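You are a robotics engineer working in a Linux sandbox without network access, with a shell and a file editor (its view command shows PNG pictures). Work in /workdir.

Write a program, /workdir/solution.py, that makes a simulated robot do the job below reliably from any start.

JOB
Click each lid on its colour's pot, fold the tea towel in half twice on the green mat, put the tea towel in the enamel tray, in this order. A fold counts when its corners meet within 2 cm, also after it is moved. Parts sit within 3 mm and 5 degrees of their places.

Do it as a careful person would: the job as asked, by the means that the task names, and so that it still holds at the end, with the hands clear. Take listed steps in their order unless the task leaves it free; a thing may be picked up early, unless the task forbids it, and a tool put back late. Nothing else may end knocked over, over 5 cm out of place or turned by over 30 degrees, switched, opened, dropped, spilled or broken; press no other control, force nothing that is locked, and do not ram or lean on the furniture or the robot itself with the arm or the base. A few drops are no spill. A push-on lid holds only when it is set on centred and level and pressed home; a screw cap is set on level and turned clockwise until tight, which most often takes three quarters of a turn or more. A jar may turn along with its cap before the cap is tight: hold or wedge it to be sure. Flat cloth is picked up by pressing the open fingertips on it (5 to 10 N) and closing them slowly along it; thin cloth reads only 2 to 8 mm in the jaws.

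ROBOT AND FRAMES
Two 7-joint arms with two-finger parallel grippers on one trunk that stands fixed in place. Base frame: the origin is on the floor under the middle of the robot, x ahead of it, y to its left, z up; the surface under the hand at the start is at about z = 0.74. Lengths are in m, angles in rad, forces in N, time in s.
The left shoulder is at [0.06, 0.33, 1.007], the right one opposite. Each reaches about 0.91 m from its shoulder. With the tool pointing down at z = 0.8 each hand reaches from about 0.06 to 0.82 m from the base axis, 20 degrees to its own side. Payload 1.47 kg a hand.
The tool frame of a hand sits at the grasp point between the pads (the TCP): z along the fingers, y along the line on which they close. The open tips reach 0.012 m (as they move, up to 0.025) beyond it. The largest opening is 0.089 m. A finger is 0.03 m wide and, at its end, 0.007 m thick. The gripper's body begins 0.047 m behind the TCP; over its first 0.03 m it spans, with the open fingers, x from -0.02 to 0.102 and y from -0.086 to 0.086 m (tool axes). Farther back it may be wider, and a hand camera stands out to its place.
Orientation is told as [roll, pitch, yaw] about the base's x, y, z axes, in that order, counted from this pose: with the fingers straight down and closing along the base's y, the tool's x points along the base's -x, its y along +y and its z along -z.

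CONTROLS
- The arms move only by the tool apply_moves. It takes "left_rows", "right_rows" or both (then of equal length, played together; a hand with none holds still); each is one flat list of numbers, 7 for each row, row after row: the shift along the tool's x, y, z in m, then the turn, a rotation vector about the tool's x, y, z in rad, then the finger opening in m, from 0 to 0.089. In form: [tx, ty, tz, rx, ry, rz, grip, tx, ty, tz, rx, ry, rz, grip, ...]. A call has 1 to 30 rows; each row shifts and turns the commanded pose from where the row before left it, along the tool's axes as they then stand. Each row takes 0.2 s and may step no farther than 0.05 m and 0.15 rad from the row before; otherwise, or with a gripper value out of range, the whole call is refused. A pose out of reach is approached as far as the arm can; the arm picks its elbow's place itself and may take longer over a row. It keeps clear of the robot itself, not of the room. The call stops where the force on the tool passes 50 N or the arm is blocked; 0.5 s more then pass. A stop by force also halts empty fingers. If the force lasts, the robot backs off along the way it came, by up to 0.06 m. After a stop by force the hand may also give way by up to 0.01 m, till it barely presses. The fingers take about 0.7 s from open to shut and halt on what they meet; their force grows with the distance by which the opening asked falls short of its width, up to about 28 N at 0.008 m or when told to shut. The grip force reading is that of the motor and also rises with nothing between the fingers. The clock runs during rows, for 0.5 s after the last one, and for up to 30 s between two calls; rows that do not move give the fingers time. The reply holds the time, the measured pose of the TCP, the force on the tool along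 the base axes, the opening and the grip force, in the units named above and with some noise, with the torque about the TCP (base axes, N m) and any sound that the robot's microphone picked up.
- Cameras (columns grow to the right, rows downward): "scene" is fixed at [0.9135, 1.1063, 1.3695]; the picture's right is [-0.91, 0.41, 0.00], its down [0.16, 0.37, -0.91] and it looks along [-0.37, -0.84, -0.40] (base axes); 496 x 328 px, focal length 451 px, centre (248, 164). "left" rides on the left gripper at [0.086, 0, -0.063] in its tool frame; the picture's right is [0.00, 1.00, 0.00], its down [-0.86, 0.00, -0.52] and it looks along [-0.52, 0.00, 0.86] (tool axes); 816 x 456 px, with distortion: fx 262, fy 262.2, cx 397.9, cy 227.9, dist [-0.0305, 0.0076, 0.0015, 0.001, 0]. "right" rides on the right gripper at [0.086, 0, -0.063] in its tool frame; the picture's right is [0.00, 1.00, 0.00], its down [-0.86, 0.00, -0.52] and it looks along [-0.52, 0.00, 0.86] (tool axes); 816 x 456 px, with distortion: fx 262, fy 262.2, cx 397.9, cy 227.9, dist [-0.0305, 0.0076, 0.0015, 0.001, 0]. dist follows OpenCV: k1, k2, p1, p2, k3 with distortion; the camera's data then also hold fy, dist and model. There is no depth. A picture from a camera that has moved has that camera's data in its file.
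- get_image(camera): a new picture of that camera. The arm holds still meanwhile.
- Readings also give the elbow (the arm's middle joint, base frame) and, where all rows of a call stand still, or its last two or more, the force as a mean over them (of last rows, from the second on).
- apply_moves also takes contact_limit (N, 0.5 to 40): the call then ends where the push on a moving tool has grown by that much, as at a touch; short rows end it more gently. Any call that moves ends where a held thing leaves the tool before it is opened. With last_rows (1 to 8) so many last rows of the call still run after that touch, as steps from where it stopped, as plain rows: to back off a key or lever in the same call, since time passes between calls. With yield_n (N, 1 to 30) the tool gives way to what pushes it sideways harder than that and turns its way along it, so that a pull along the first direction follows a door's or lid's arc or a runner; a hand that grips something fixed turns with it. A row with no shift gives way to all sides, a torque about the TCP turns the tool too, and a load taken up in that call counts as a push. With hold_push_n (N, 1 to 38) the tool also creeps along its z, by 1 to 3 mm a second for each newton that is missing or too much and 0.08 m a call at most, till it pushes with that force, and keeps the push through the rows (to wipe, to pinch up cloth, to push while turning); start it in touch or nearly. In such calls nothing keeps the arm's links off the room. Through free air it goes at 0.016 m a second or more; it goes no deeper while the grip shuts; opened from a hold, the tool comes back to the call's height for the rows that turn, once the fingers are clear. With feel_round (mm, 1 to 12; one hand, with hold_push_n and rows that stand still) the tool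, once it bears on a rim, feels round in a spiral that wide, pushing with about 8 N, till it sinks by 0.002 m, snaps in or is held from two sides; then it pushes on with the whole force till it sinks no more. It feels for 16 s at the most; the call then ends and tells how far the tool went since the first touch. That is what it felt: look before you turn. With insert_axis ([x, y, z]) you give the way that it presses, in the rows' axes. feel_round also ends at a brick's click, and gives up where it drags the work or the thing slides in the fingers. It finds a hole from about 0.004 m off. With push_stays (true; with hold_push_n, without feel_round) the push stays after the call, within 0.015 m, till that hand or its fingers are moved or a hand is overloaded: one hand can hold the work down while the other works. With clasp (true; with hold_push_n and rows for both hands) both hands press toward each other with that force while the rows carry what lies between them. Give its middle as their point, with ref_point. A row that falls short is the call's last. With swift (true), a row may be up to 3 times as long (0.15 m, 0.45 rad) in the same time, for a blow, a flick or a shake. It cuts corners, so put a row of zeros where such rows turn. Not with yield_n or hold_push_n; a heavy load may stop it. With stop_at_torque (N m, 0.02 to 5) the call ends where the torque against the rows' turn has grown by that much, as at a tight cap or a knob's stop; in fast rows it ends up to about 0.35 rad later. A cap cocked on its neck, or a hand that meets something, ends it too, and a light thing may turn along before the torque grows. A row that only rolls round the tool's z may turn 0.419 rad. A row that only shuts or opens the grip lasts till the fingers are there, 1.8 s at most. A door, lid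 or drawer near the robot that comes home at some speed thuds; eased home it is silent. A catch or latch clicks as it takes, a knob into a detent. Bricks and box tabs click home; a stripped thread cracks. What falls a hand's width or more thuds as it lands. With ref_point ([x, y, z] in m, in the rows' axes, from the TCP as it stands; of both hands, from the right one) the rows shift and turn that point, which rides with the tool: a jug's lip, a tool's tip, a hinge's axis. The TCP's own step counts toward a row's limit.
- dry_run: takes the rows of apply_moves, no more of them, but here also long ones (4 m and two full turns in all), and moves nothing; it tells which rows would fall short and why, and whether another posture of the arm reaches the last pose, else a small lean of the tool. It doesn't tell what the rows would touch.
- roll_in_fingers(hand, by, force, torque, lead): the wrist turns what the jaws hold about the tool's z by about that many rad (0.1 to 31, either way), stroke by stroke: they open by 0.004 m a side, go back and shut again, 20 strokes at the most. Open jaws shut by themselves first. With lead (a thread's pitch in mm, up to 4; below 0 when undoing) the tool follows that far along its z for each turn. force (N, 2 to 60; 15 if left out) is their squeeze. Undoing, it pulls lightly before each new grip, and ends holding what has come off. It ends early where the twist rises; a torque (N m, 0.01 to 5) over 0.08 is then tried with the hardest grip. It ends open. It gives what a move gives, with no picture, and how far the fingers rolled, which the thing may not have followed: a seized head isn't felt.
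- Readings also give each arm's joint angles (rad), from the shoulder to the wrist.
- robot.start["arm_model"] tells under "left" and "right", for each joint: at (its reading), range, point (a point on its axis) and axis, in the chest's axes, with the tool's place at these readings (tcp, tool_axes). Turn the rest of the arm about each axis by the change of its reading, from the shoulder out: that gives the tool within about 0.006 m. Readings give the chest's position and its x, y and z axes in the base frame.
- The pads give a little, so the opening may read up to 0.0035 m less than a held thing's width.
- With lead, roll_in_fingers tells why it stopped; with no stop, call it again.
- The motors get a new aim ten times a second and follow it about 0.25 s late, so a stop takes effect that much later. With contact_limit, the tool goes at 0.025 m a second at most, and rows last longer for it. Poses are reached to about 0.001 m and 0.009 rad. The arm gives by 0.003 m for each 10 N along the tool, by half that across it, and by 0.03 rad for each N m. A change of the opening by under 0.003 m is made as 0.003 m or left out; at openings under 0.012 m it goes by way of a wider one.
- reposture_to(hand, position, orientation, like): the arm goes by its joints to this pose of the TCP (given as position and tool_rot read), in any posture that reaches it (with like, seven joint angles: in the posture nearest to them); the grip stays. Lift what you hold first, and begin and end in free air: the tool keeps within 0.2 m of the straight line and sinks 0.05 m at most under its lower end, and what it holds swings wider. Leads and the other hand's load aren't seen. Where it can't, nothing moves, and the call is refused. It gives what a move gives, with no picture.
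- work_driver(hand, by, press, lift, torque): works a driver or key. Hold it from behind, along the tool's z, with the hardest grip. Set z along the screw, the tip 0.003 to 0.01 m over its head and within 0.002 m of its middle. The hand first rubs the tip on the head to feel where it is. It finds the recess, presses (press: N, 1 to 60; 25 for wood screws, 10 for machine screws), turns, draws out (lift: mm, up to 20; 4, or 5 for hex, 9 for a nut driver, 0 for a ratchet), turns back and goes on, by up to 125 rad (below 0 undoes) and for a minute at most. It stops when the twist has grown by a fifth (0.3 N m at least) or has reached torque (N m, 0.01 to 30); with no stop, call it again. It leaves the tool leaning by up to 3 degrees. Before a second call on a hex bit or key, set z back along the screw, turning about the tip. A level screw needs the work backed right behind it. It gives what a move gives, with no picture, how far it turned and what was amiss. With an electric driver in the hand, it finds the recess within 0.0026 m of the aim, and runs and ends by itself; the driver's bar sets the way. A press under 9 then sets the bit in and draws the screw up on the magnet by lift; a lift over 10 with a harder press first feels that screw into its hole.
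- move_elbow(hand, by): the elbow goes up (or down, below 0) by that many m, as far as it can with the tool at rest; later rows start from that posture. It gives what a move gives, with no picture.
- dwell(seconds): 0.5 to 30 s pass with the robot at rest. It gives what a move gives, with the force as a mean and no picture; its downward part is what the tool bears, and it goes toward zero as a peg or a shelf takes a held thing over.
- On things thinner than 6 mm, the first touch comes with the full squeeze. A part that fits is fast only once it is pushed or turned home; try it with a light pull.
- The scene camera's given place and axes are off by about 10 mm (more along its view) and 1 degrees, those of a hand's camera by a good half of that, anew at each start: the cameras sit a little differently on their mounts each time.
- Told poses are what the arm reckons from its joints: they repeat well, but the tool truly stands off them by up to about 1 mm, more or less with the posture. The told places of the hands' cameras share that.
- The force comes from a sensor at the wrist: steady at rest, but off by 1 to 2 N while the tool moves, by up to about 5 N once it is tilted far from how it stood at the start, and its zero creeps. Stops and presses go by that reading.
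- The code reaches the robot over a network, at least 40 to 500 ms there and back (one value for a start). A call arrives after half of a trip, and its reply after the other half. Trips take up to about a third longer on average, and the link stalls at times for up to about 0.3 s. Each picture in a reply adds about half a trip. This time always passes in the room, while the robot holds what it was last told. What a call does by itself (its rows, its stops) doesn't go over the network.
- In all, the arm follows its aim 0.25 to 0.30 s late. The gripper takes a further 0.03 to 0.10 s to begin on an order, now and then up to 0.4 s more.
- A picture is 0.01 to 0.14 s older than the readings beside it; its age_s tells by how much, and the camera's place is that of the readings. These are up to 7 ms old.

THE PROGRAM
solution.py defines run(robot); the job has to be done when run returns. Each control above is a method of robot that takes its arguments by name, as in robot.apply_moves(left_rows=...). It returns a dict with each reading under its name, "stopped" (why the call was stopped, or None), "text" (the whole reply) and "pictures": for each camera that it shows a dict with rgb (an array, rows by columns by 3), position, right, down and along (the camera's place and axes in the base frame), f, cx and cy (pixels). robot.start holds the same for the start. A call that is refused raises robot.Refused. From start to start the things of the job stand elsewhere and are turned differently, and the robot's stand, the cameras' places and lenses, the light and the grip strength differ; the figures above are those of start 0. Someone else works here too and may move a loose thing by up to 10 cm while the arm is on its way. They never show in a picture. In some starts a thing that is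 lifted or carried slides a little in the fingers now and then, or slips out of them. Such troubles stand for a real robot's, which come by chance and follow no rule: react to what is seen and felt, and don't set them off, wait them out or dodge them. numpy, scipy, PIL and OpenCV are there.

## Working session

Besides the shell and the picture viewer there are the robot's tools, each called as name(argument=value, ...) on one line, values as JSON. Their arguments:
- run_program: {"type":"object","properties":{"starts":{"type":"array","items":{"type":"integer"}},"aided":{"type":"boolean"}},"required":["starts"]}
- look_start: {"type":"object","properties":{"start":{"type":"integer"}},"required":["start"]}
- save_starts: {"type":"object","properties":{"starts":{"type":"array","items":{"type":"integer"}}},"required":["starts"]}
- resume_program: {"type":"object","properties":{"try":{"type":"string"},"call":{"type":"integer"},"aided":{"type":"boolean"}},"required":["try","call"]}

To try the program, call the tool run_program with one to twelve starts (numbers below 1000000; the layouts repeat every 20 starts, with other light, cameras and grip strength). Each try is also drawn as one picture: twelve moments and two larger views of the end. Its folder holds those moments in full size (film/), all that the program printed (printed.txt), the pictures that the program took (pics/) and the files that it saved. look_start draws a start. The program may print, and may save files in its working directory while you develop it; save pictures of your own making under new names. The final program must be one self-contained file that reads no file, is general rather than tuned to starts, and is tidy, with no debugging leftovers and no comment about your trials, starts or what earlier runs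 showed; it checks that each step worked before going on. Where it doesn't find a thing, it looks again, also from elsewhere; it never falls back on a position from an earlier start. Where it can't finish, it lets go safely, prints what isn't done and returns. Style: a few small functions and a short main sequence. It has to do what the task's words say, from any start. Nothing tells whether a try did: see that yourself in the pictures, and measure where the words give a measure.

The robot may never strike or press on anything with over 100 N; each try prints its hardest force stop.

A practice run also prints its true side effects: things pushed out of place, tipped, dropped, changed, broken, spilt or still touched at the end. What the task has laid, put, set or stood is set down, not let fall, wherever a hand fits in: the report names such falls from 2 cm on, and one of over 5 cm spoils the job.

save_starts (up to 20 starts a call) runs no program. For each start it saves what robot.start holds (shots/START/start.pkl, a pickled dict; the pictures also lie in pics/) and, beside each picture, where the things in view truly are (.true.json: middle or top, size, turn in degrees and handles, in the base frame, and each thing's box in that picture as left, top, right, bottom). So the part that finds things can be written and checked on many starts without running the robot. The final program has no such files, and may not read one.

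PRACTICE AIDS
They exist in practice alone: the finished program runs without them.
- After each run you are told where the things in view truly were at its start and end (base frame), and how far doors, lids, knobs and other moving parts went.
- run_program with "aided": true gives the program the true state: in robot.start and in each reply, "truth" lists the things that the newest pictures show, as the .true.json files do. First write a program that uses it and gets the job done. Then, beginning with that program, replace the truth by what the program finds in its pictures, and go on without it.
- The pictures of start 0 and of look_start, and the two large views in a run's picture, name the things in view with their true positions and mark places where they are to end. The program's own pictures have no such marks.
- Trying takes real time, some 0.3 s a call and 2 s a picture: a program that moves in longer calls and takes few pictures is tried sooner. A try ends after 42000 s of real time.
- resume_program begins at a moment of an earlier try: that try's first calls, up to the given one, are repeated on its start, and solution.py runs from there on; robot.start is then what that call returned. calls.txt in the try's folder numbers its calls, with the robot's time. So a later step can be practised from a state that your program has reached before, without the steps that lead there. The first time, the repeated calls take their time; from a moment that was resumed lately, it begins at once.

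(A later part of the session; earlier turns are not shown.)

```bash
cd /workdir; cat src/2_*.py src/3_*.py
```

```text
# ---------------------------------------------------------------- cameras

MAT_TINT = np.array([-0.44, -0.17])     # log(red / green), log(blue / green) under white light
CELL = 0.002                            # the grain of plans drawn from pictures
Box = namedtuple('Box', 'middle along length width')


class View:
    """A hand camera's picture and geometry; mount (shift, turn) and cast are the camera's errors."""

    def __init__(self, picture, mount, cast):
        self.rgb = picture['rgb']
        self.lens = np.array([[picture['f'], 0, picture['cx']], [0, picture['fy'], picture['cy']], [0, 0, 1.0]])
        self.dist = np.array(picture['dist'], float)
        self.told_axes = Rot.from_matrix(np.array([picture[k] for k in ('right', 'down', 'along')]).T).as_matrix()
        self.told_place = np.array(picture['position'], float)
        self.correct(mount)
        smooth = cv2.GaussianBlur(self.rgb.astype(np.float32), (0, 0), 0.8)
        self.light = smooth[..., 1]
        self.tint = np.log((smooth[..., ::2] + 4) / (smooth[..., 1:2] + 4)) - cast
        red, blue = np.moveaxis(self.tint + cast, -1, 0)
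        self.mat = biggest(closed((red < -0.2) & (blue < 0.15) & (blue - red > 0.12) & (self.light > 25), 1))
        self.mat_tints = (self.tint + cast)[self.mat]

    def correct(self, mount):
        self.place = self.told_place + self.told_axes @ mount[:3]
        self.axes = self.told_axes @ Rot.from_rotvec(mount[3:]).as_matrix()

    def pixel(self, points):
        local = (np.asarray(points, float) - self.place) @ self.axes
        x, y = np.moveaxis(np.clip(local[..., :2] / np.maximum(local[..., 2:], 1e-6), -2.2, 2.2), -1, 0)
        k1, k2, p1, p2, k3 = self.dist
        r2 = x * x + y * y
        radial = 1 + r2 * (k1 + r2 * (k2 + r2 * k3))
        u = x * radial + 2 * p1 * x * y + p2 * (r2 + 2 * x * x)
        v = y * radial + p1 * (r2 + 2 * y * y) + 2 * p2 * x * y
        return np.stack([u, v], -1) * np.diag(self.lens)[:2] + self.lens[:2, 2]

    def rays(self, pixels):
        flat = cv2.undistortPoints(np.asarray(pixels, float).reshape(-1, 1, 2), self.lens, self.dist)[:, 0]
        return np.c_[flat, np.ones(len(flat))]

    def ground(self, rays, z):
        way = rays @ self.axes.T
        return self.place[:2] + way[:, :2] * (z - self.place[2]) / np.minimum(way[:, 2:], -1e-3)

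    def read(self, image, xy, z):
        """The values of an image (of this picture's shape) at points of a level plane."""
        pixels = self.pixel(np.concatenate([xy, np.full_like(xy[..., :1], z)], -1))
        return sample(image, pixels)


def sample(image, pixels):
    spots = np.asarray(pixels, np.float32).reshape(len(pixels), -1, 2)
    values = cv2.remap(image.astype(np.float32), spots, None, cv2.INTER_LINEAR)
    return values.reshape(pixels.shape[:-1] + image.shape[2:])


def grid(low, high, cell):
    return np.stack(np.meshgrid(*[np.arange(a, b, cell) for a, b in zip(low, high)], indexing='ij'), -1)


def morphed(mask, how, radius):
    ball = cv2.getStructuringElement(cv2.MORPH_ELLIPSE, (2 * radius + 1,) * 2)
    return cv2.morphologyEx(mask.astype(np.uint8), how, ball) > 0


def closed(mask, radius):
    return morphed(mask, cv2.MORPH_CLOSE, radius)


def opened(mask, radius):
    return morphed(mask, cv2.MORPH_OPEN, radius)


def biggest(mask):
    count, labels, stats, _ = cv2.connectedComponentsWithStats(mask.astype(np.uint8), connectivity=4)
    return labels == 1 + np.argmax(stats[1:, 4]) if count > 1 else mask


def filled(mask):
    patches = cv2.findContours(mask.astype(np.uint8), cv2.RETR_EXTERNAL, cv2.CHAIN_APPROX_NONE)[0]
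    return cv2.drawContours(mask.astype(np.uint8), patches, -1, 1, cv2.FILLED) > 0


def border(mask):
    """The (column, row) points round a mask's one patch."""
    found = cv2.findContours(mask.astype(np.uint8), cv2.RETR_EXTERNAL, cv2.CHAIN_APPROX_NONE)[0]
    return max(found, key=len)[:, 0].astype(float) if found else np.zeros((0, 2))


def area(outline):
    return cv2.contourArea(outline.astype(np.float32))


def long_axis(outline):
    """The direction (leftward) of the longer side of the least rectangle round an outline."""
    _, (a, b), turn = cv2.minAreaRect(outline.astype(np.float32))
    along = towards(np.radians(turn) + (PI / 2 if b > a else 0))
    return along * np.sign(along[1] or 1)


def softened(misfit):
    """Residuals for a least-squares fit that outliers hardly pull."""
    return np.sign(misfit) * np.sqrt(np.log1p(misfit ** 2))


def fit_box(outline, size=None):
    """The rectangle, of this size or of any, that an outline follows best; 'along' is its long axis, leftward."""
    def misfit(x):
        local = (outline - x[:2]) @ frame(towards(x[2]))
        return softened((abs(local) - np.divide(size or x[3:], 2)).max(1) / 0.002)

    middle, sides, _ = cv2.minAreaRect(outline.astype(np.float32))
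    x = least_squares(misfit, np.r_[middle, heading(long_axis(outline)), max(sides), min(sides)], x_scale=0.003).x
    return Box(x[:2], towards(x[2]), *(size or x[3:]))


def mat_edge(view):
    """Rays to the points where the mat meets wood."""
    points = border(view.mat)
    if len(points) < 50:
        return np.zeros((0, 3))
    normal = unit(np.roll(points, -4, 0) - np.roll(points, 4, 0))[:, ::-1] * [-1, 1]
    steps = np.arange(-4, 5.01, 0.5)
    colours = sample(view.rgb, points[:, None] + steps[:, None] * normal[:, None])
    redness = colours[..., 0] - colours[..., 1]
    inner, outer = redness[:, :3].mean(1), redness[:, -3:].mean(1)
    share = np.clip((redness - inner[:, None]) / np.maximum(outer - inner, 1)[:, None], 0, 1)
    edge = points + (steps[-1] + 0.25 - 0.5 * share.sum(1))[:, None] * normal
    red, green, blue = (colours[:, -3:].mean(1) + 4).T
    half = np.array(view.mat.shape[::-1]) / 2
    good = (red > 1.12 * green) & (green > 1.15 * blue) & (outer - inner > 25) & (abs(points - half) < half - 7).all(1)
    return view.rays(edge[good][::2]) if good.any() else np.zeros((0, 3))


def calibrate(rig, views):
    """Fits the mat's place and the cameras' errors to the mat as seen in [(hand, view), ...]."""
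    edges = [mat_edge(view) for _, view in views]
    cells = grid((0, -1), (1.3, 0.7), 0.004)
    green = biggest(opened(np.max([view.read(view.mat, cells, TABLE) > 0.5 for _, view in views], 0), 3))
    if green.sum() < 5000:
        raise Unfinished('the green mat is not in sight')
    middle, _, turn = cv2.minAreaRect(cells[green].astype(np.float32))
    x = np.r_[np.zeros(12), middle, (np.radians(turn) + PI / 4) % (PI / 2) - PI / 4, 0, 0]
    spread = np.tile([0.005] * 3 + [0.01] * 3, 2)

    def cost(x, scale):
        misfit = []
        for (hand, view), rays in zip(views, edges):
            k = HANDS.index(hand)
            view.correct(x[6 * k:6 * k + 6])
            points = view.ground(rays, TABLE)
            off = (abs((points - x[12:14]) @ frame(towards(x[14]))) - MAT_HALF).max(1)
            distance = np.hypot(norm(points - view.place[:2], axis=1), view.place[2] - TABLE)
            misfit.append(off * 0.4 / distance - x[15 + k])
        return np.r_[0.5 * softened(np.concatenate(misfit) / scale), x[:12] / spread, x[15:] / 0.0003]

    for scale in (0.01, 0.003, 0.001, 0.0005):
        x = least_squares(cost, x, x_scale=0.003, max_nfev=15, args=(scale,)).x
    rig.mount, rig.mat = {'left': x[:6], 'right': x[6:12]}, x[12:14]
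    for hand in HANDS:
        rig.cast[hand] = np.median(np.concatenate([view.mat_tints for own, view in views if own == hand]), 0) - MAT_TINT


# ---------------------------------------------------------------- seeing the lids, the pots and the tray

TINTS = {'wood': (0.21, -0.31), 'mat': MAT_TINT, 'plain': (0, 0),
         'pink': (0.35, 0.2), 'green': (-0.5, -0.47), 'red': (0.8, -0.03)}
COLOURS = 'red', 'green', 'pink', 'white', 'black'
Round = namedtuple('Round', 'radius height z')      # z: the usual height of its middle
LID, POT = Round(0.021, 0.016, 0.757), Round(0.0175, 0.026, 0.776)
PITCH = 0.056                                       # from pot to pot in the rack
TRAY_SIZE, TRAY_FLOOR, TRAY_RIM = (0.3, 0.235), 0.753, 0.774
RING = towards(np.arange(96) * PI / 48).T


def yellow_mask(view):
    red, blue = np.moveaxis(view.tint, -1, 0)
    return opened((blue < -0.22) & (red > -0.12) & (red < -0.41 * blue) & (view.light > 20), 1)


def colour_masks(view):
    """For each of TINTS and COLOURS, the pixels that show it."""
    nearest = np.argmin([norm(view.tint - tint, axis=-1) for tint in TINTS.values()], 0)
    nearest[(view.light < 35) & (norm(view.tint, axis=-1) < 0.3)] = list(TINTS).index('plain')
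    masks = {name: nearest == k for k, name in enumerate(TINTS)}
    return dict(masks, white=masks['plain'] & (view.light > 85), black=masks['plain'] & (view.light < 135))


def rims(pose, shape):
    """Points round both rims of a cylinder; its pose is [x, y, z, turn about x, turn about y]."""
    points = np.c_[np.r_[RING, RING] * shape.radius, np.repeat([0.5, -0.5], len(RING)) * shape.height]
    return Rot.from_rotvec([*pose[3:], 0]).apply(points) + pose[:3]


def outline_reach(view, own, behind, points, span):
    """Directions in the picture, and how far along each the thing near these points reaches."""
    ways, pixels = RING[::2], view.pixel(points)
    edge = pixels[np.argmax(pixels @ ways.T, 0)]
    steps = np.arange(-span - 2.5, span + 2.6, 0.5)
    lines = edge[:, None] + steps[:, None] * ways[:, None]
    colours = sample(view.rgb, lines)
    change = norm(colours[:, 6:-4] - colours[:, 4:-6], axis=2)
    rating = change * sample(own, lines)[:, :-10] * sample(behind, lines)[:, 10:]
    best = rating.argmax(1)[:, None]
    weight = np.maximum(change - np.take_along_axis(change, best, 1) / 2, 0) * (abs(np.arange(change.shape[1]) - best) <= 3)
    reach = (edge * ways).sum(1) + weight @ steps[5:-5] / np.maximum(weight.sum(1), 1e-6)
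    return ways[rating.max(1) > 5], reach[rating.max(1) > 5]


def fit_round(view, colour, shape, guess, spread):
    """The pose of a lid or pot near a guess, and the share of its outline that bears it out."""
    masks = colour_masks(view)
    own, behind = masks[colour], ~masks[colour] & ~masks['black']
    scaled = np.zeros(5)
    for span, scale in ((0.01, 2), (0.005, 1), (0.002, 0.5)):
        span = np.ceil(span * view.lens[0, 0] / norm(view.place - guess[:3]))
        ways, reach = outline_reach(view, own, behind, rims(guess + scaled * spread, shape), span)

        def misfit(x):
            return (view.pixel(rims(guess + x * spread, shape)) @ ways.T).max(0) - reach

        scaled = least_squares(lambda x: np.r_[softened(misfit(x) / scale), x], scaled, max_nfev=20).x
    return guess + scaled * spread, np.sum(abs(misfit(scaled)) < 1) / 48


def spot_scores(plans, shape):
    """For each colour and cell, how well a round thing of this shape explains the plans of all views."""
    radius = norm(grid((-0.036, -0.036), (0.037, 0.037), CELL), axis=-1)
    inside, around = radius < shape.radius - 0.003, abs(radius - shape.radius - 0.01) < 0.004
    kernel = inside / inside.sum() - 1.3 * around / around.sum()
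    return {colour: np.min([cv2.filter2D(plan[colour], -1, kernel) for plan in plans], 0) for colour in COLOURS}


def find_set(views, middle):
    """Where the pots and the loose lids are around this point, each as {colour: xy}."""
    cells = grid(middle - [0.2, 0.36], middle + [0.25, 0.36], CELL)
    masks = [colour_masks(view) for view in views]
    pots, lids = [spot_scores([{colour: view.read(mask[colour], cells, shape.z) for colour in COLOURS}
                               for view, mask in zip(views, masks)], shape) for shape in (POT, LID)]
    any_pot = np.max(list(pots.values()), 0).clip(0)

    def rack(angle):
        slots = np.round(np.outer(np.arange(-2, 3), towards(angle)) * PITCH / CELL).astype(int)
        total = sum(np.roll(any_pot, -slot, (0, 1)) for slot in slots)
        return total.max(), (slots + np.unravel_index(total.argmax(), total.shape)) % total.shape

    score, slots = max(map(rack, np.arange(0, PI, 0.015)), key=lambda found: found[0])
    if score < 2:
        return {}, {}
    slots = tuple(slots.T)
    order = linear_sum_assignment([-pots[colour][slots] for colour in COLOURS])[1]
    loose = norm(cells[:, :, None] - cells[slots], axis=-1).min(-1) > 0.03
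    lids = {colour: (score * loose).ravel() for colour, score in lids.items()}
    return (dict(zip(COLOURS, cells[slots][order])),
            {colour: cells.reshape(-1, 2)[score.argmax()] for colour, score in lids.items() if score.max() > 0.35})


def find_tray(view):
    """The box of the tray's rim, or None; the towel may lie in it or hang before it."""
    cells = grid(view.place[:2] - 0.35, view.place[:2] + 0.35, CELL)
    bright = view.read(colour_masks(view)['white'] | yellow_mask(view), cells, TRAY_RIM) > 0.5
    solid = opened(filled(closed(bright, 2)), 10)
    for patch in cv2.findContours(solid.astype(np.uint8), cv2.RETR_EXTERNAL, cv2.CHAIN_APPROX_NONE)[0]:
        outline = cells[patch[:, 0, 1], patch[:, 0, 0]]
        if abs(area(outline) / np.prod(TRAY_SIZE) - 1) < 0.2:
            tray = fit_box(outline)
            if norm(np.subtract(tray[2:], TRAY_SIZE)) < 0.02:
                return tray
    return None


def find_edge(view, mat):
    """The y at which the table's top ends on the right of the mat, or None."""
    cells = grid((view.place[0] - 0.04, mat[1] - MAT_HALF[1] - 0.1), (view.place[0] + 0.12, mat[1] - MAT_HALF[1] - 0.008), 0.0005)
    wooden = view.read(colour_masks(view)['wood'], cells, TABLE).mean(0)[::-1] > 0.5
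    return cells[0, -1 - wooden.argmin(), 1] if wooden[0] and not wooden.all() else None
```

```bash
cd /workdir; cat src/4_*.py src/5_*.py
```

```text
# ---------------------------------------------------------------- seeing the towel

LONG, SHORT = 0.433, 0.313      # the towel's edges
STRIPES = 0.038                 # how far its pairs of stripes run from the short edges
Tip = namedtuple('Tip', 'index place inward sharp clean long_edge')


def towel_outline(view, middle, half, z, mat):
    """The towel's outline within a box, anticlockwise and evenly spaced; empty if it isn't there."""
    cells = grid(middle - half, middle + half, CELL)
    yellow = view.read(yellow_mask(view), cells, z) > 0.5
    not_mat = view.read((view.tint[..., 0] > -0.15) & (view.light > 12), cells, z) > 0.5
    on_mat = (abs(cells - mat) < MAT_HALF - 0.008).all(-1) & (cells[..., 1] < mat[1] + 0.28)
    body = biggest(closed(yellow, 6))
    nearby = morphed(body, cv2.MORPH_DILATE, 20)
    mask = biggest(opened(closed(not_mat & np.where(on_mat, nearby, body) | body & yellow, 1), 1))
    if mask.sum() * CELL ** 2 < 0.005:
        return np.zeros((0, 2))
    points = cells[0, 0] + border(mask)[:, ::-1] * CELL
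    points = (points + np.roll(points, 1, 0) + np.roll(points, -1, 0)) / 3
    run = np.cumsum(norm(points - np.roll(points, 1, 0), axis=1))
    points = np.stack([np.interp(np.arange(0, run[-1], CELL), run, p, period=run[-1]) for p in points.T], 1)
    return points if cv2.contourArea(points.astype(np.float32), True) > 0 else points[::-1]


def fit_line(points):
    """Middle, direction (first to last) and scatter of points along a line."""
    middle = points.mean(0)
    _, sizes, axes = np.linalg.svd(points - middle, full_matrices=False)
    return middle, axes[0] * np.sign(axes[0] @ (points[-1] - points[0])), sizes[1] / np.sqrt(len(points))


def striped(view, corner, short_edge, long_edge):
    """0 to 1: how clearly the stripes run beside this edge of a corner."""
    spots = grid((0.006, -0.03), (0.04, 0.031), CELL) + [0, STRIPES]
    redness = np.median(view.read(view.tint[..., 0], corner + spots @ [short_edge, long_edge], TABLE + 0.004), 0)
    return np.clip((redness[10:21].mean() - max(redness[:7].mean(), redness[-6:].mean())) / 0.08, 0, 1)


def tips(outline, view):
    """The points that jut out; 'clean' rates each as a true corner that lies flat."""
    def opening(span):
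        ahead, behind = unit(np.roll(outline, -span, 0) - outline), unit(np.roll(outline, span, 0) - outline)
        return (heading(behind.T) - heading(ahead.T)) % (2 * PI), unit(ahead + behind)

    if not len(outline):
        return []
    jut, inward = 0.7 * opening(10)[0] + 0.3 * opening(25)[0], opening(15)[1]
    found = []
    for i in np.flatnonzero((jut < 2.55) & (jut == np.min([np.roll(jut, k) for k in range(-14, 15)], 0))):
        (p, a, scatter_a), (q, b, scatter_b) = [
            fit_line(np.take(outline, i + way * np.arange(4, 22), 0, mode='wrap')) for way in (1, -1)]
        square, long_edge, corner = bell(a @ b, 0.35), a, outline[i]
        if square > 0.1:
            corner = p + a * np.linalg.solve(np.c_[a, -b], q - p)[0]
            square *= bell(max(scatter_a, scatter_b), 0.0025) * bell(norm(corner - outline[i]), 0.015)
            marks = striped(view, corner, a, b), striped(view, corner, b, a)
            square, long_edge = square * abs(marks[0] - marks[1]), b if marks[0] > marks[1] else a
        found.append(Tip(i, outline[i], inward[i], np.clip(2.55 - jut[i], 0, 1), square, long_edge))
    return found


def lies_beyond(outline, pair):
    """Whether the towel lies on the far side of the line between two tips."""
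    return (outline.mean(0) - pair['left'].place) @ across(pair['right'].place - pair['left'].place) > 0


def best_pair(outline, found):
    """The tips for the two hands: the ends of a long edge if possible, else far-flung ones."""
    def rating(pair):
        left, right = pair['left'], pair['right']
        span, way = norm(right.place - left.place), unit(right.place - left.place)
        overreach = sum(max(norm(from_shoulder(hand, pinch_point(pair[hand]))) - 0.71, 0) for hand in HANDS)
        if span < 0.33 or overreach > 0.04 or way[1] > -0.3:
            return 0
        between = np.roll(outline, -left.index, 0)[:(right.index - left.index) % len(outline)]
        straight = bell(np.percentile(abs((between - left.place) @ across(way)), 80), 0.02)
        pointing = left.clean * bell(norm(left.long_edge - way), 0.3) + right.clean * bell(norm(right.long_edge + way), 0.3)
        edge = (3 if lies_beyond(outline, pair) else 1.5) * pointing + 2 * straight
        return edge * bell(span - 0.42, 0.09) + 0.2 * (left.sharp + right.sharp) + 8 * (min(span, 0.5) - 0.38) - 20 * overreach

    pair = max(({'left': left, 'right': right} for left in found for right in found), key=rating, default=None)
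    return pair if pair and rating(pair) > 0.3 else None


def pinch_point(tip, inset=0.024):
    return tip.place + inset * tip.inward


Sheet = namedtuple('Sheet', 'middle along length widths near far')


def as_sheet(outline):
    """The outline taken as a rectangle: 'along' is its long axis (leftward), and 'widths' and 'near'
    give its width and its near edge's points at even steps from the right end to the left."""
    along = long_axis(outline)
    away = -across(along)
    s, t = outline @ along, outline @ away
    ends = np.percentile(s, [4, 96])
    stations = np.linspace(ends[0] + 0.025, ends[1] - 0.025, 21)
    near, far = np.array([[f(t[abs(s - k) < 0.003]) for k in stations] for f in (np.min, np.max)])
    middle = ends.mean() * along + np.median(near + far) / 2 * away
    edges = [np.outer(stations, along) + np.outer(edge, away) for edge in (near, far)]
    return Sheet(middle, along, ends[1] - ends[0], far - near, *edges)


def exit_point(outline, start, way):
    """Where the line from start along way leaves the outline."""
    close = abs((outline - start) @ across(way)) < 0.012
    reach = (outline[close] - start) @ way
    return start + way * np.median(reach[reach > reach.max() - 0.01])


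def sheet_corners(outline):
    """The corners of a spread towel as {(hand, edge): (tip, inward, shortfall)}; edge is -1 near, 1 far.
    The shortfall is how far the tip stays inside the rectangle that the towel's edges mark."""
    box, found = fit_box(outline, (LONG, SHORT)), {}
    for hand in HANDS:
        for edge in (-1, 1):
            sideways, forward = SIDE[hand] * box.along, -edge * across(box.along)
            outward = unit(sideways + forward)
            beyond = (outline - box.middle - sideways * LONG / 2 - forward * SHORT / 2) @ outward
            found[hand, edge] = outline[beyond > beyond.max() - 0.002].mean(0), -outward, -beyond.max()
    return found


def end_of(box):
    return box.middle + box.along * box.length / 2


def top_layer_end(view, box, z):
    """Where a folded towel's top layer ends, toward its box's 'along', as told by the stripes."""
    spots = end_of(box) + grid((0, -0.065), (0.1, 0.065), 0.001) @ frame(-box.along).T
    redness = np.median(view.read(view.tint[..., 0], spots, z), 1)
    stripes = 0.009 + 0.001 * np.convolve(redness, np.ones(19), 'valid').argmax()
    return end_of(box) + (STRIPES - stripes) * box.along


def folded(outline, length, give):
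    """The box of a towel that is folded to half its width and to this length, within so much; else None."""
    if not len(outline):
        return None
    box = fit_box(outline)
    if abs(box.length - length) > 0.018 or abs(box.width - SHORT / 2) > 0.02:
        return None
    return box if abs(as_sheet(outline).widths - SHORT / 2).max() < give else None


# ---------------------------------------------------------------- first look, and the lids

LID_YAW = 1.5 * PI      # the camera then looks along the table, away from the light
UNDER_TCP = 0.0172      # how far below the TCP the middle of a held lid is
SEATED = 0.789          # the middle of a lid that sits on its pot


def survey(rig):
    """Finds the mat and calibrates both hand cameras on it."""
    views = [(hand, View(rig.robot.start['pictures'][hand], np.zeros(6), 0)) for hand in HANDS]

    def look(left, right):
        rig.go({'left': [left], 'right': [right]}, swift=True)
        views.extend((hand, rig.view(hand)) for hand in HANDS)

    look(at('left', (0.4, 0.33), 1.1, PI, np.array([0.2, 0])), at('right', (0.45, -0.22), 1.15, -PI, np.array([0.35, 0])))
    calibrate(rig, views)
    look(at('left', rig.mat + [-0.18, 0.39], 0.95, PI / 2), camera_over(rig.mat + [-0.1, -0.05], 0.47, -PI / 2))
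    look(camera_over(rig.mat + [-0.03, 0.28], 0.45, PI), camera_over(rig.mat + [-0.05, -0.12], 0.45, -PI))
    look(at('left', rig.mat + [-0.18, 0.57], 0.95, 1.5 * PI), camera_over(rig.mat + [-0.1, -0.1], 0.4, -1.5 * PI))
    calibrate(rig, views)


def look_down(rig, xy, height, yaw=LID_YAW, tip=0.45):
    """The left camera's view from that high above a point."""
    clear = rig.nudged('left', z=max(0, 0.85 - rig.pose('left')[2]))
    rig.go({'left': [clear, camera_over(xy, height, yaw, tip)]}, swift=True)
    return rig.view('left')


def look_for_set(rig, wanted):
    """The pots and the loose lids; looks from elsewhere too while a wanted lid isn't found."""
    for shift in ((-0.15, 0.49), (-0.1, 0.42), (-0.05, 0.58), (0.05, 0.4)):
        middle = rig.mat + shift
        pots, lids = find_set([look_down(rig, middle + [0, y], 0.36) for y in (0.1, -0.05)], middle)
        if pots and all(colour in lids for colour in wanted):
            break
    if not pots:
        raise Unfinished('the pots are not in sight')
    return pots, lids


def look_closely(rig, colour, shape, xy):
    """The exact place of a lid or pot, seen from straight above; None if it is no longer there."""
    view = look_down(rig, xy, shape.z + 0.17 - TABLE, tip=0.25)
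    pose, share = fit_round(view, colour, shape, np.r_[xy, shape.z, 0, 0], np.array([0.02, 0.02, 0.005, 0, 0]))
    return pose[:2] if share > 0.6 else None


def roomy_yaw(xy, lids, pots):
    """The yaw at which the open fingers round this lid keep clear of the other lids and the rack."""
    finger = grid((-0.015, 0.028), (0.016, 0.037), 0.005).reshape(-1, 2)

    def rating(yaw):
        points = xy + np.r_[finger, -finger] @ [towards(yaw), across(towards(yaw))]
        room = [norm(points - place, axis=1).min() - radius
                for places, radius in ((lids, LID.radius), (pots, 0.036)) for place in places]
        return min(*room, 0.007) - 0.001 * abs(yaw - LID_YAW)

    return max(LID_YAW + np.arange(-12, 4) * 0.2, key=rating)


def touch_down(rig, xy, z, force):
    """Lowers the left hand toward z until it meets something; gives the height that it reached."""
    rig.go({'left': [at('left', xy, z, rig.pose('left')[3])]}, step=0.003, contact_limit=force)
    return rig.pose('left')[2]


def holds_lid(rig):
    return rig.grip['left'] < 2 * LID.radius and abs(rig.gap('left') - 0.043) < 0.005


def pick_lid(rig, colour, xy, yaw):
    """Picks up a lid; gives how far from the TCP the camera has it (toward the yaw, across), or None unless it is held level."""
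    rig.go({'left': [at('left', xy, z, yaw) for z in (0.83, 0.797)]}, grip=0.056)
    if touch_down(rig, xy, TABLE + 0.018, 3) > 0.778:
        return None
    rig.go({'left': [at('left', xy, rig.pose('left')[2] + 0.0025, yaw)]})
    rig.fingers(['left'], [0.048, 0.03])
    ahead = (xy - rig.pose('left')[:2]) @ towards(yaw)
    rig.go({'left': [at('left', xy, 0.81, turn) for turn in (yaw, LID_YAW)]}, step=0.02)
    guess = np.r_[rig.pose('left')[:3] - [0, 0, UNDER_TCP], 0, 0]
    pose, share = fit_round(rig.view('left'), colour, LID, guess, np.array([0.004, 0.004, 0.003, 0.3, 0.3]))
    level = share > 0.25 and norm(pose[3:]) < 0.1 and norm((pose - guess)[:3]) < 0.007
    if holds_lid(rig) and level and rig.gap('left') < 0.0434:
        return np.array([ahead, (pose - guess)[:2] @ across(towards(LID_YAW))])
    return None


def carry_lid(rig, xy, yaw, pots):
    """Carries the lid there, no higher than the pots on its way require."""
    start = rig.pose('left')
    path = np.linspace(start, at('left', xy, 0.8, yaw), int(norm(start[:2] - xy) / 0.025) + 2)
    path[:, 2] = [0.828 if min(norm(pose[:2] - pot) for pot in pots) < 0.075 else 0.81 for pose in path]
    return rig.go({'left': list(path)}) and holds_lid(rig)


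def release_lid(rig):
    rig.fingers(['left'], [0.056])
    rig.go({'left': [rig.nudged('left', z=0.03)]}, step=0.02)


def set_lid_down(rig, xy, pots):
    """Sets the lid down flat, to be picked up anew."""
    if carry_lid(rig, xy, LID_YAW, pots):
        touch_down(rig, xy, TABLE + 0.02, 6)
    release_lid(rig)


def seat_lid(rig, xy):
    """Lowers the lid on to its pot, feeling round if it meets the rim; tells whether it sits."""
    rig.go({'left': [at('left', xy, 0.819, rig.pose('left')[3])]})
    if touch_down(rig, xy, SEATED + UNDER_TCP - 0.005, 4) > SEATED + UNDER_TCP + 0.003:
        rig.play({'left': [[0] * 6 + [rig.grip['left']]] * 3}, hold_push_n=10, feel_round=4)
    return abs(rig.pose('left')[2] - SEATED - UNDER_TCP) < 0.0035


def press_lid(rig, xy, snaps):
    """Presses on the lid with the fingertips until it clicks; tells whether it did."""
    above = {'left': [at('left', xy, SEATED + 0.038, rig.pose('left')[3])]}
    rig.fingers(['left'], [0.02])
    rig.go(above)
    for force in (22, 38, 38):
        if rig.snaps == snaps:
            rig.play({'left': [[0] * 6 + [0.02]] * 8}, hold_push_n=force)
            rig.go(above)
    return rig.snaps > snaps


def fit_lid(rig, colour, pots, lids, flat_places):
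    """One go at clicking a lid on its pot; one that isn't held level is set down flat instead."""
    pot = look_closely(rig, colour, POT, pots[colour])
    lid = None if pot is None else look_closely(rig, colour, LID, lids[colour])
    if lid is None:
        return False
    pots.update({other: place + pot - pots[colour] for other, place in pots.items()})
    others = [place for other, place in lids.items() if other != colour]
    offset = pick_lid(rig, colour, lid, roomy_yaw(lid, others, pots.values()))
    if offset is not None:
        flat_places.append(lid)
        yaw = LID_YAW + heading(long_axis(np.array(list(pots.values())))) - PI / 2
        aim, snaps = pot - frame(towards(yaw)) @ offset, rig.snaps
        if carry_lid(rig, aim, yaw, pots.values()) and (seat_lid(rig, aim) or rig.snaps > snaps):
            release_lid(rig)
            return press_lid(rig, aim, snaps)
    if holds_lid(rig):
        free = [place for place in flat_places if all(norm(place - other) > 0.055 for other in others)]
        set_lid_down(rig, min(free, key=lambda place: norm(place - rig.pose('left')[:2])), pots.values())
    else:
        release_lid(rig)
    return False


def click_lids(rig):
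    """Clicks each lid on its pot, the ones near the middle of the rack first."""
    due, flat_places = set(COLOURS), [rig.mat + [-0.17, 0.26], rig.mat + [-0.05, 0.26]]
    pots, lids = look_for_set(rig, due)
    for _ in range(25):
        middle = np.mean(list(pots.values()), 0)
        colour = min(due & set(lids), key=lambda name: norm(lids[name] - middle), default=None)
        if colour and fit_lid(rig, colour, pots, lids, flat_places):
            due.remove(colour)
            del lids[colour]
        else:
            pots, lids = look_for_set(rig, due)
        if not due & set(lids):
            break
    if due:
        raise Unfinished('no click from these lids: ' + ', '.join(sorted(due)))
```

```bash
cd /workdir; cat src/6_*.py src/7_*.py src/8_*.py
```

```text
# ---------------------------------------------------------------- handling the towel

def work_spot(rig):
    """Where the middle of the towel's near edge is laid: on the mat and in reach of both hands."""
    return max(rig.mat[0] - MAT_HALF[0] + 0.02, 0.37), np.clip(-0.2, rig.mat[1] + 0.02, rig.mat[1] + 0.07)


def look_at_mat(rig, spot=None):
    """Lifts both hands clear and looks at the whole mat, or closely at a spot; gives the towel's outline and the view."""
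    xy, height = ([max(rig.mat[0] - 0.05, 0.46), rig.mat[1]], 0.5) if spot is None else (spot - [0.02, 0], 0.3)
    aims = {'left': at('left', rig.mat + [-0.1, 0.5], 1.02, PI), 'right': camera_over(xy, height, -PI)}
    rig.go({hand: [rig.nudged(hand, z=max(0, 0.9 - rig.pose(hand)[2])), aims[hand]] for hand in HANDS},
           grip=OPEN, swift=True)
    view = rig.view('right')
    return towel_outline(view, rig.mat, MAT_HALF + 0.1, TABLE + 0.003, rig.mat), view


def squeeze(rig, hands, opening, force):
    """Presses the open fingertips on the cloth and closes them slowly."""
    gaps = [opening, *np.arange(opening, 0.0135, -0.005), 0, 0, 0, 0]
    rig.grip.update(dict.fromkeys(hands, 0))
    rows = [[0.0002 * (-1) ** k, 0, 0, 0, 0, 0, gap] for k, gap in enumerate(gaps)]
    rig.play(dict.fromkeys(hands, rows), hold_push_n=force)


def widen(rig, outward, opening, force=6):
    """Presses the fingertips on the cloth and parts them: one stays, one strokes it {hand: outward}."""
    rows = {}
    for hand, way in outward.items():
        pose = rig.pose(hand)
        gaps = np.r_[[rig.grip[hand]] * 3, np.linspace(max(rig.grip[hand] + 0.005, 0.014), opening, 10), opening]
        path = np.c_[np.outer(gaps / 2, way), -0.0115 * (gaps / 0.085) ** 3] @ tool_axes(pose[3], pose[4:])
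        path[1::2, 0] += 0.0002
        rows[hand] = np.c_[np.diff(path, axis=0), np.zeros((len(gaps) - 1, 3)), gaps[1:]]
    rig.grip.update(dict.fromkeys(outward, opening))
    rig.play(rows, hold_push_n=force)
    rig.go({hand: [rig.pose(hand) + [0, 0, 0.04, 0, 0, 0]] for hand in outward})


def come_down(rig, poses, opening):
    rig.go({hand: [at(hand, pose, pose[2] + 0.06, pose[3])] for hand, pose in poses.items()}, grip=opening, swift=True)
    rig.go({hand: [pose] for hand, pose in poses.items()}, step=0.03)


def pinch(rig, spots, opening=0.045, force=7):
    """Pinches up the cloth at {hand: (xy, yaw)}; tells whether every hand got some."""
    come_down(rig, {hand: touching(hand, xy, TABLE + 0.03, yaw) for hand, (xy, yaw) in spots.items()}, opening)
    squeeze(rig, spots, opening, force)
    return rig.holds(*spots)


def smooth(rig, corners):
    """Pulls the creases out of corners {hand: (tip, inward, _)}, then strokes their tips flat."""
    outward = {hand: -inward for hand, (_, inward, _) in corners.items()}
    for inset, opening, tilt in ((0.028, 0.045, 0), (0.04, 0.014, 0.035)):
        poses = {}
        for hand, (tip, inward, _) in corners.items():
            yaw = yaw_closing_along(hand, heading(inward), tip)
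            poses[hand] = touching(hand, tip + inset * inward, TABLE + 0.029, yaw, -0.035 * inward)
            poses[hand][4:] -= tilt * inward
        come_down(rig, poses, opening)
        widen(rig, outward, 0.085)


def pinch_tips(rig, found, turn):
    """Pinches {hand: tip}, a little deeper after a miss; the wrists keep room for a later turn."""
    for inset in (0.024, 0.033):
        pinch(rig, {hand: (pinch_point(tip, inset), yaw_closing_along(hand, heading(tip.inward), tip.place, turn))
                    for hand, tip in found.items() if not rig.holds(hand)})
        if rig.holds(*found):
            return True
    return False


def let_go(rig, hands, onward=(0, 0)):
    rig.fingers(hands, [0.015, 0.028])
    rig.go({hand: [rig.nudged(hand, *onward, 0.03)] for hand in hands}, step=0.015)


def put_down(rig):
    """Lowers whatever cloth is still held on to the mat and opens the hands."""
    for hand in HANDS:
        pose = rig.pose(hand)
        if rig.holds(hand) and pose[2] > TABLE + 0.06:
            spot = [work_spot(rig)[0] + 0.1, rig.mat[1] + 0.12 * SIDE[hand]]
            rig.go({hand: [at(hand, spot, pose[2], pose[3]), at(hand, spot, TABLE + 0.045, pose[3])]})
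    shut = [hand for hand in HANDS if rig.grip[hand] == 0]
    if shut:
        let_go(rig, shut)


def drag_out(rig, tip):
    """Lifts the towel by one tip, so that it falls open, and trails it along the mat."""
    turn = (PI / 2 - heading(tip.inward) + PI / 2) % PI - PI / 2
    if pinch_tips(rig, {'right': tip}, turn):
        x, y, yaw = work_spot(rig)[0] + 0.1, rig.mat[1], rig.pose('right')[3]
        lift = [rig.nudged('right', z=0.02), at('right', (tip.place + rig.mat) / 2, 1.05, yaw),
                at('right', (x + 0.04, y + 0.23), 1.31, yaw + turn)]
        path = ((x + 0.04, y + 0.23), 1.27), ((x, y - 0.24), 0.8), ((x, y - 0.27), 0.775)
        if rig.go({'right': lift}):
            rig.go({'right': [at('right', spot, z, yaw + turn) for spot, z in path]})
    put_down(rig)


def lay_out(rig, depth, slack, way):
    """Lifts what both hands hold, draws it taut and lays it on the mat, moving along x that way (1 or -1)."""
    left, right = rig.pose('left'), rig.pose('right')
    span, turn = norm(left[:2] - right[:2]) - 0.012, PI / 2 - heading(left - right)
    yaw = {'left': left[3] + turn, 'right': right[3] + turn}

    def poses(*path):
        return {hand: [at(hand, (x, middle + SIDE[hand] * span / 2), z, yaw[hand]) for x, z in path]
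                for hand in HANDS}

    (near, middle), closer = work_spot(rig), 0.006 * unit(left - right)[:2]
    ways = poses((near + 0.05, TABLE + depth + 0.09))
    for hand in HANDS:
        ways[hand][:0] = [rig.nudged(hand, *(-SIDE[hand] * closer), height) for height in (0.015, 0.08)]
    if not rig.go(ways) or not rig.holds(*HANDS):
        return False
    rig.go({'right': [rig.nudged('right', y=-0.09)]}, step=0.005, contact_limit=2)
    span = rig.pose('left')[1] - rig.pose('right')[1] - slack
    if depth > SHORT / 2:     # held by a diagonal, the towel hangs less deep
        depth -= np.interp(span, (0.425, 0.465), (0, 0.08))
    farthest = 0.06 + np.sqrt(0.85 ** 2 - (middle - 0.13) ** 2)
    start, end = (near - 0.11, near + depth) if way > 0 else (min(near + depth + 0.135, farthest), near + 0.025)
    top = TABLE + depth + 0.035
    path = (start, top + 0.04), (start + 0.01 * way, top), (end - 0.04 * way, TABLE + 0.055), (end, TABLE + 0.034)
    if not rig.holds(*HANDS) or not rig.go(poses(*path)) or not rig.holds(*HANDS):
        return False
    if way > 0:
        let_go(rig, HANDS, (0.025, 0))
    else:
        widen(rig, {hand: across(towards(yaw[hand])) * np.sign(np.sin(yaw[hand])) for hand in HANDS}, 0.055)
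    rig.free_edge = -way
    return True


def free_edge(rig, sheet):
    return sheet.near if rig.free_edge < 0 else sheet.far


def lies_flat(rig, outline):
    sheet = as_sheet(outline)
    return (abs(sheet.length - LONG) < 0.015 and sheet.along[1] > 0.9 and sheet.widths.min() > SHORT - 0.035
            and fit_line(free_edge(rig, sheet))[2] < 0.005)


def smoothed(rig, outline):
    """Smooths the corners of the spread towel; gives its outline once they all lie square, else None."""
    due = sheet_corners(outline)
    for _ in range(3):
        for edge in (-1, 1):
            corners = {hand: due[hand, edge] for hand in HANDS if (hand, edge) in due}
            if corners:
                smooth(rig, corners)
        outline, _ = look_at_mat(rig)
        if not len(outline) or not lies_flat(rig, outline):
            return None
        due = {key: corner for key, corner in sheet_corners(outline).items() if corner[2] > 0.009}
        if not due:
            return outline
    return None


def fetch(rig):
    """Brings a towel that lies in or beside the tray back to the mat."""
    view = look_down(rig, rig.mat + [0, 0.45], 0.36, PI)
    outline = towel_outline(view, view.place[:2], np.array([0.3, 0.3]), TRAY_FLOOR, rig.mat)
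    if not len(outline):
        raise Unfinished('the towel is not in sight')
    xy = outline.mean(0)
    rig.go({'left': [at('left', xy, 0.85, PI)]}, grip=0.06)
    touch_down(rig, xy, TABLE + 0.015, 3)
    squeeze(rig, ['left'], 0.06, 7)
    rig.go({'left': [at('left', xy, 1.1, PI)], 'right': [parked('right')]})
    put_down(rig)


def spread(rig, tangled):
    """Spreads the towel on the mat and gives its outline; a tangled one is first shaken out."""
    pair, turn_over, in_vain = None, False, 3 * tangled
    for _ in range(30):
        outline, view = look_at_mat(rig)
        found = [tip for tip in tips(outline, view) if (abs(pinch_point(tip) - rig.mat) < MAT_HALF + [0.01, -0.005]).all()]
        if not found:
            fetch(rig)
            continue
        if lies_flat(rig, outline) and not turn_over:
            outline, turn_over = smoothed(rig, outline), True
            if outline is not None:
                return outline
            continue
        in_vain = 0 if area(outline) > 0.095 else in_vain + 1
        pair = None if in_vain > 3 or pair and area(outline) < 0.05 else best_pair(outline, found)
        if pair:
            neat = not in_vain and lies_beyond(outline, pair) and not turn_over
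            if pinch_tips(rig, pair, PI / 2 - heading(pair['left'].place - pair['right'].place)):
                lay_out(rig, SHORT - 0.03, 0.01, -1 if neat else 1)
            put_down(rig)
        else:
            drag_out(rig, max(found, key=lambda tip: tip.clean + 2 * norm(tip.place - outline.mean(0))
                              - 20 * max(norm(from_shoulder('right', pinch_point(tip))) - 0.71, 0)))
            in_vain = 0
        turn_over = False
    raise Unfinished('the towel could not be spread out')


# ---------------------------------------------------------------- folding the towel and laying it in the tray

OVERHANG = 0.024    # how far the towel is slid over the table's edge, to be taken by its faces
SLANT = 0.75        # the lean with which one finger gets under it there
HOLD = 0.052        # how far from the corners the left hand holds the ends of the folded towel


def look_for_edge(rig):
    for x in (-0.12, 0):
        rig.go({'right': [camera_over(rig.mat + [x, -MAT_HALF[1] - 0.03], 0.25, -PI)]}, swift=True)
        rig.edge = find_edge(rig.view('right'), rig.mat)
        if rig.edge is not None:
            return
    raise Unfinished("the table's edge is not in sight")


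def look_for_tray(rig):
    """The tray, and the view that shows it."""
    for shift in ((0, 0.49), (0.06, 0.56), (-0.05, 0.42)):
        view = look_down(rig, rig.mat + shift, 0.34, PI)
        tray = find_tray(view)
        if tray:
            return tray, view
    raise Unfinished('the tray is not in sight')


def fold_first(rig, outline):
    """Lifts the spread towel by the ends of its long middle line and lays it down doubled; gives its box."""
    sheet = as_sheet(outline)
    middle = free_edge(rig, sheet) + rig.free_edge * across(sheet.along) * SHORT / 2
    turn = PI / 2 - heading(sheet.along)
    spots = {}
    for hand, end in zip(HANDS, (middle[-3:], middle[:3])):
        outward = SIDE[hand] * sheet.along
        xy = exit_point(outline, end.mean(0), outward) - 0.022 * outward
        spots[hand] = xy, yaw_closing_along(hand, heading(across(outward)), xy, turn)
    if not pinch(rig, spots) or not lay_out(rig, SHORT / 2 - 0.01, 0.005, 1):
        raise Unfinished('the towel left the fingers in the first fold')
    strip = folded(look_at_mat(rig, np.add(work_spot(rig), [SHORT / 4, 0]))[0], LONG, 0.012)
    if not strip:
        raise Unfinished('the edges of the first fold do not meet')
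    return strip


def slide(rig, start, end, turn):
    """Presses the right fingertips on the cloth, and moves and turns it with them."""
    first, last = touching('right', start, TABLE + 0.022, -PI / 2 - turn), touching('right', end, TABLE + 0.022, -PI / 2)
    come_down(rig, {'right': first}, 0.085)
    path = np.linspace(first, last, int(max(norm(end - start) / 0.012, abs(turn) / 0.1, 3)) + 2)
    rig.play({'right': [[0.0002 * (-1) ** k, 0, 0, 0, 0, 0, 0.085] for k in range(6)]}, hold_push_n=5)
    rig.play({'right': [row(a, b, 0.085) for a, b in zip(path, path[1:])]}, hold_push_n=5)


def slide_to_edge(rig, box, x, along, lever):
    """Slides the folded towel, pressing it that far along from its middle, until it overhangs the
    table's edge at x, turned this way; gives its box there."""
    def depth(of):
        return abs(along @ LEFTWARD) * of.length + abs(across(along) @ LEFTWARD) * of.width

    aim = np.array([x, rig.edge - OVERHANG + depth(box) / 2])
    for _ in range(4):
        turn = heading(along @ frame(box.along))
        if abs(box.middle[1] - aim[1]) < 0.005 and abs(turn) < 0.045:
            return box
        slide(rig, box.middle + lever * box.along, aim + lever * along, turn)
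        outline, _ = look_at_mat(rig, aim)
        seen = fit_box(outline) if len(outline) else None
        if not seen or abs(seen.length - box.length) + abs(seen.width - box.width) > 0.035:
            break
        drooping = depth(box) - depth(seen)
        box = box._replace(middle=seen.middle - drooping / 2 * LEFTWARD, along=seen.along * np.sign(seen.along @ along))
    raise Unfinished("the towel could not be slid to the table's edge")


def shut_along(rig, hand, pose_for, opening):
    """Shuts the jaws slowly while the hand follows pose_for(gap); tells whether they got the cloth."""
    gaps = [*np.linspace(opening, 0.013, 8)[1:], 0, 0]
    poses = [rig.pose(hand), *(pose_for(max(gap, 0.005)) for gap in gaps)]
    rig.grip[hand] = 0
    rig.play({hand: [row(a, b, gap) for a, b, gap in zip(poses, poses[1:], gaps)]})
    return rig.holds(hand)


def take_overhang(rig, x):
    """Brings one finger up under the cloth that overhangs the table's edge and shuts the jaws on it."""
    def lower_tip(y, z, gap=0.075):
        point = np.array([x, rig.edge + y, TABLE + z]) + gap / 2 * np.array([0, np.cos(SLANT), np.sin(SLANT)])
        return fingertips(point, -PI, SLANT * LEFTWARD, gap)

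    for low in (-0.028, -0.036):
        rig.go({'right': [lower_tip(-0.05, 0.07)]}, grip=0.075, swift=True)
        rig.go({'right': [lower_tip(-0.04, low), lower_tip(-0.006, low)]}, step=0.03)
        rig.go({'right': [lower_tip(-0.005, 0.003)]}, step=0.012)
        if shut_along(rig, 'right', lambda gap: lower_tip(-0.004, 0.005, gap), 0.075):
            return
        rig.go({'right': [lower_tip(-0.05, 0.04, 0.015)]}, grip=0.015)
    raise Unfinished("the towel could not be taken at the table's edge")


def turn_over_end(rig, strip, start):
    """Carries the end that is held at this point over like a page, and lays it on the other end."""
    travel = strip.along * (2 * (strip.middle - start) @ strip.along - 0.01)
    twist = 2 * heading(strip.along) - PI

    def pose(share, height, lean):
        turn = twist * min(share, 1)
        return fingertips(np.r_[start + share * travel, TABLE + height], turn - PI, lean * towards(PI / 2 + turn))

    arc = (0.04, 0.051, 0.7), (0.25, 0.13, 0.3), (0.5, 0.15, -0.1), (0.75, 0.11, -0.5), (0.93, 0.06, -0.7)
    if not (rig.go({'right': [pose(*stop) for stop in arc]}, step=0.028)
            and rig.go({'right': [pose(1, 0.015, -0.7)]}, step=0.015) and rig.holds('right')):
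        raise Unfinished('the towel left the fingers in the second fold')
    rig.fingers(['right'], [0.014])
    rig.go({'right': [pose(1.08, 0.02, -0.7), pose(1.15, 0.06, -0.7)]}, step=0.012)


def fold_second(rig, strip):
    """Folds the doubled towel end on end; gives its box, with 'along' toward the ends."""
    strip = slide_to_edge(rig, strip, max(rig.mat[0] - 0.14, 0.42), LEFTWARD, -0.13)
    start = np.array([strip.middle[0] - strip.along[0] * strip.length / 2 - 0.015, rig.edge - 0.004])
    take_overhang(rig, start[0])
    turn_over_end(rig, strip, start)
    outline, view = look_at_mat(rig, end_of(strip) - LONG / 4 * strip.along)
    packet = folded(outline, LONG / 2, 0.018)
    if not packet or abs((top_layer_end(view, packet, TABLE + 0.01) - end_of(strip)) @ strip.along) > 0.015:
        raise Unfinished('the ends of the second fold do not meet')
    return packet


def hand_over(rig, x):
    """Lifts the folded towel by the corners held at the table's edge, and passes it to the left hand."""
    corners = np.array([max(0.45, rig.mat[0] - 0.15), min(-0.02, rig.mat[1] + 0.2), TABLE + 0.31])
    tilt = 0.85
    ends, side = np.array([0, np.sin(tilt), -np.cos(tilt)]), np.array([0, -np.cos(tilt), -np.sin(tilt)])

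    def right(depth):
        return fingertips(corners + 0.025 * side + depth * ends, -1.5 * PI, tilt * LEFTWARD)

    def left(depth, gap=0.06):
        return fingertips(corners + HOLD * ends + depth * side, 1.5 * PI, (tilt - PI / 2) * LEFTWARD, gap)

    lift = [fingertips(np.array([x + dx, rig.edge + y, TABLE + z]), -turn * PI, SLANT * LEFTWARD)
            for dx, y, z, turn in ((0, 0.01, 0.05, 1), (0.04, 0.07, 0.2, 1.2), (0.06, 0.14, 0.28, 1.5))]
    if rig.go({'right': [*lift, right(0.024)]}, step=0.042) and rig.holds('right'):
        rig.go({'left': [left(-0.1)]}, grip=0.06, swift=True)
        for depth in (0.024, 0.04):
            rig.go({'left': [left(-0.025), left(depth)]}, grip=0.06, step=0.025)
            if shut_along(rig, 'left', lambda gap: left(depth, gap), 0.06):
                rig.fingers(['right'], [0.02])
                rig.go({'right': [right(-0.036)]}, step=0.02)
                rig.go({'right': [parked('right')]}, swift=True)
                return
    raise Unfinished('the towel could not be passed to the left hand')


def lower_into(rig, tray):
    """Lets the towel that hangs in the left hand touch the tray's floor, and lays it down from there."""
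    outward = needed_lean('left', tray.middle + 0.11 * tray.along, TRAY_FLOOR + 0.28)

    def pose(along, height, lean):
        xy = tray.middle + frame(tray.along) @ [along, SHORT / 4 - HOLD] - 0.06 * outward
        return fingertips(np.r_[xy, TRAY_FLOOR + height], heading(tray.along) + PI / 2, outward - lean * tray.along)

    rig.go({'left': [pose(-0.11, 0.26, 0)]})
    tray = find_tray(rig.view('left')) or tray
    down = (-0.11, 0.26, 0), (-0.11, 0.205, 0.1), (-0.06, 0.155, 0.3), (0.055, 0.05, 0.6)
    if not (rig.holds('left') and rig.go({'left': [pose(*stop) for stop in down]}, step=0.028)):
        raise Unfinished('the towel left the fingers on its way to the tray')
    rig.go({'left': [pose(0.08, 0.017, 0.6)]}, step=0.005, contact_limit=6)
    rig.fingers(['left'], [0.016])
    rig.go({'left': [pose(0.108, 0.026, 0.55), pose(0.12, 0.06, 0.3)]}, step=0.012)


def lay_in_tray(rig, packet):
    """Takes the folded towel by its corners, lays it in the tray and makes sure that it lies there folded."""
    packet = slide_to_edge(rig, packet, max(rig.mat[0] - 0.09, 0.47), np.array([-1.0, 0]), 0)
    tray, _ = look_for_tray(rig)
    x = (end_of(packet) + across(packet.along) * packet.width / 2)[0] + 0.025
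    take_overhang(rig, x)
    hand_over(rig, x)
    lower_into(rig, tray)
    tray, view = look_for_tray(rig)
    outline = towel_outline(view, tray.middle, np.array([0.2, 0.24]), TRAY_FLOOR + 0.006, rig.mat)
    packet = folded(outline, LONG / 2, 0.025)
    if not packet or (abs((outline - tray.middle) @ frame(tray.along)) > np.divide(TRAY_SIZE, 2)).any():
        raise Unfinished('the towel does not lie folded within the tray')


def fold_and_stow(rig):
    """Folds the towel twice and lays it in the tray; after a mishap it starts again from spreading it."""
    look_for_edge(rig)
    for attempt in range(5):
        outline = spread(rig, tangled=attempt > 0)
        try:
            lay_in_tray(rig, fold_second(rig, fold_first(rig, outline)))
            return
        except Unfinished as mishap:
            last_mishap = mishap
        put_down(rig)
    raise last_mishap


# ---------------------------------------------------------------- the job

def run(robot):
    rig = Rig(robot)
    to_do = ['click the lids on their pots', 'fold the tea towel twice and put it in the tray']
    try:
        survey(rig)
        for step in (click_lids, fold_and_stow):
            step(rig)
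            del to_do[0]
    except (Unfinished, robot.Refused) as trouble:
        put_down(rig)
        rig.go({hand: [rig.nudged(hand, z=max(0, 0.9 - rig.pose(hand)[2]))] for hand in HANDS})
        print(f'Not done: {"; ".join(to_do)} ({trouble}).')
```

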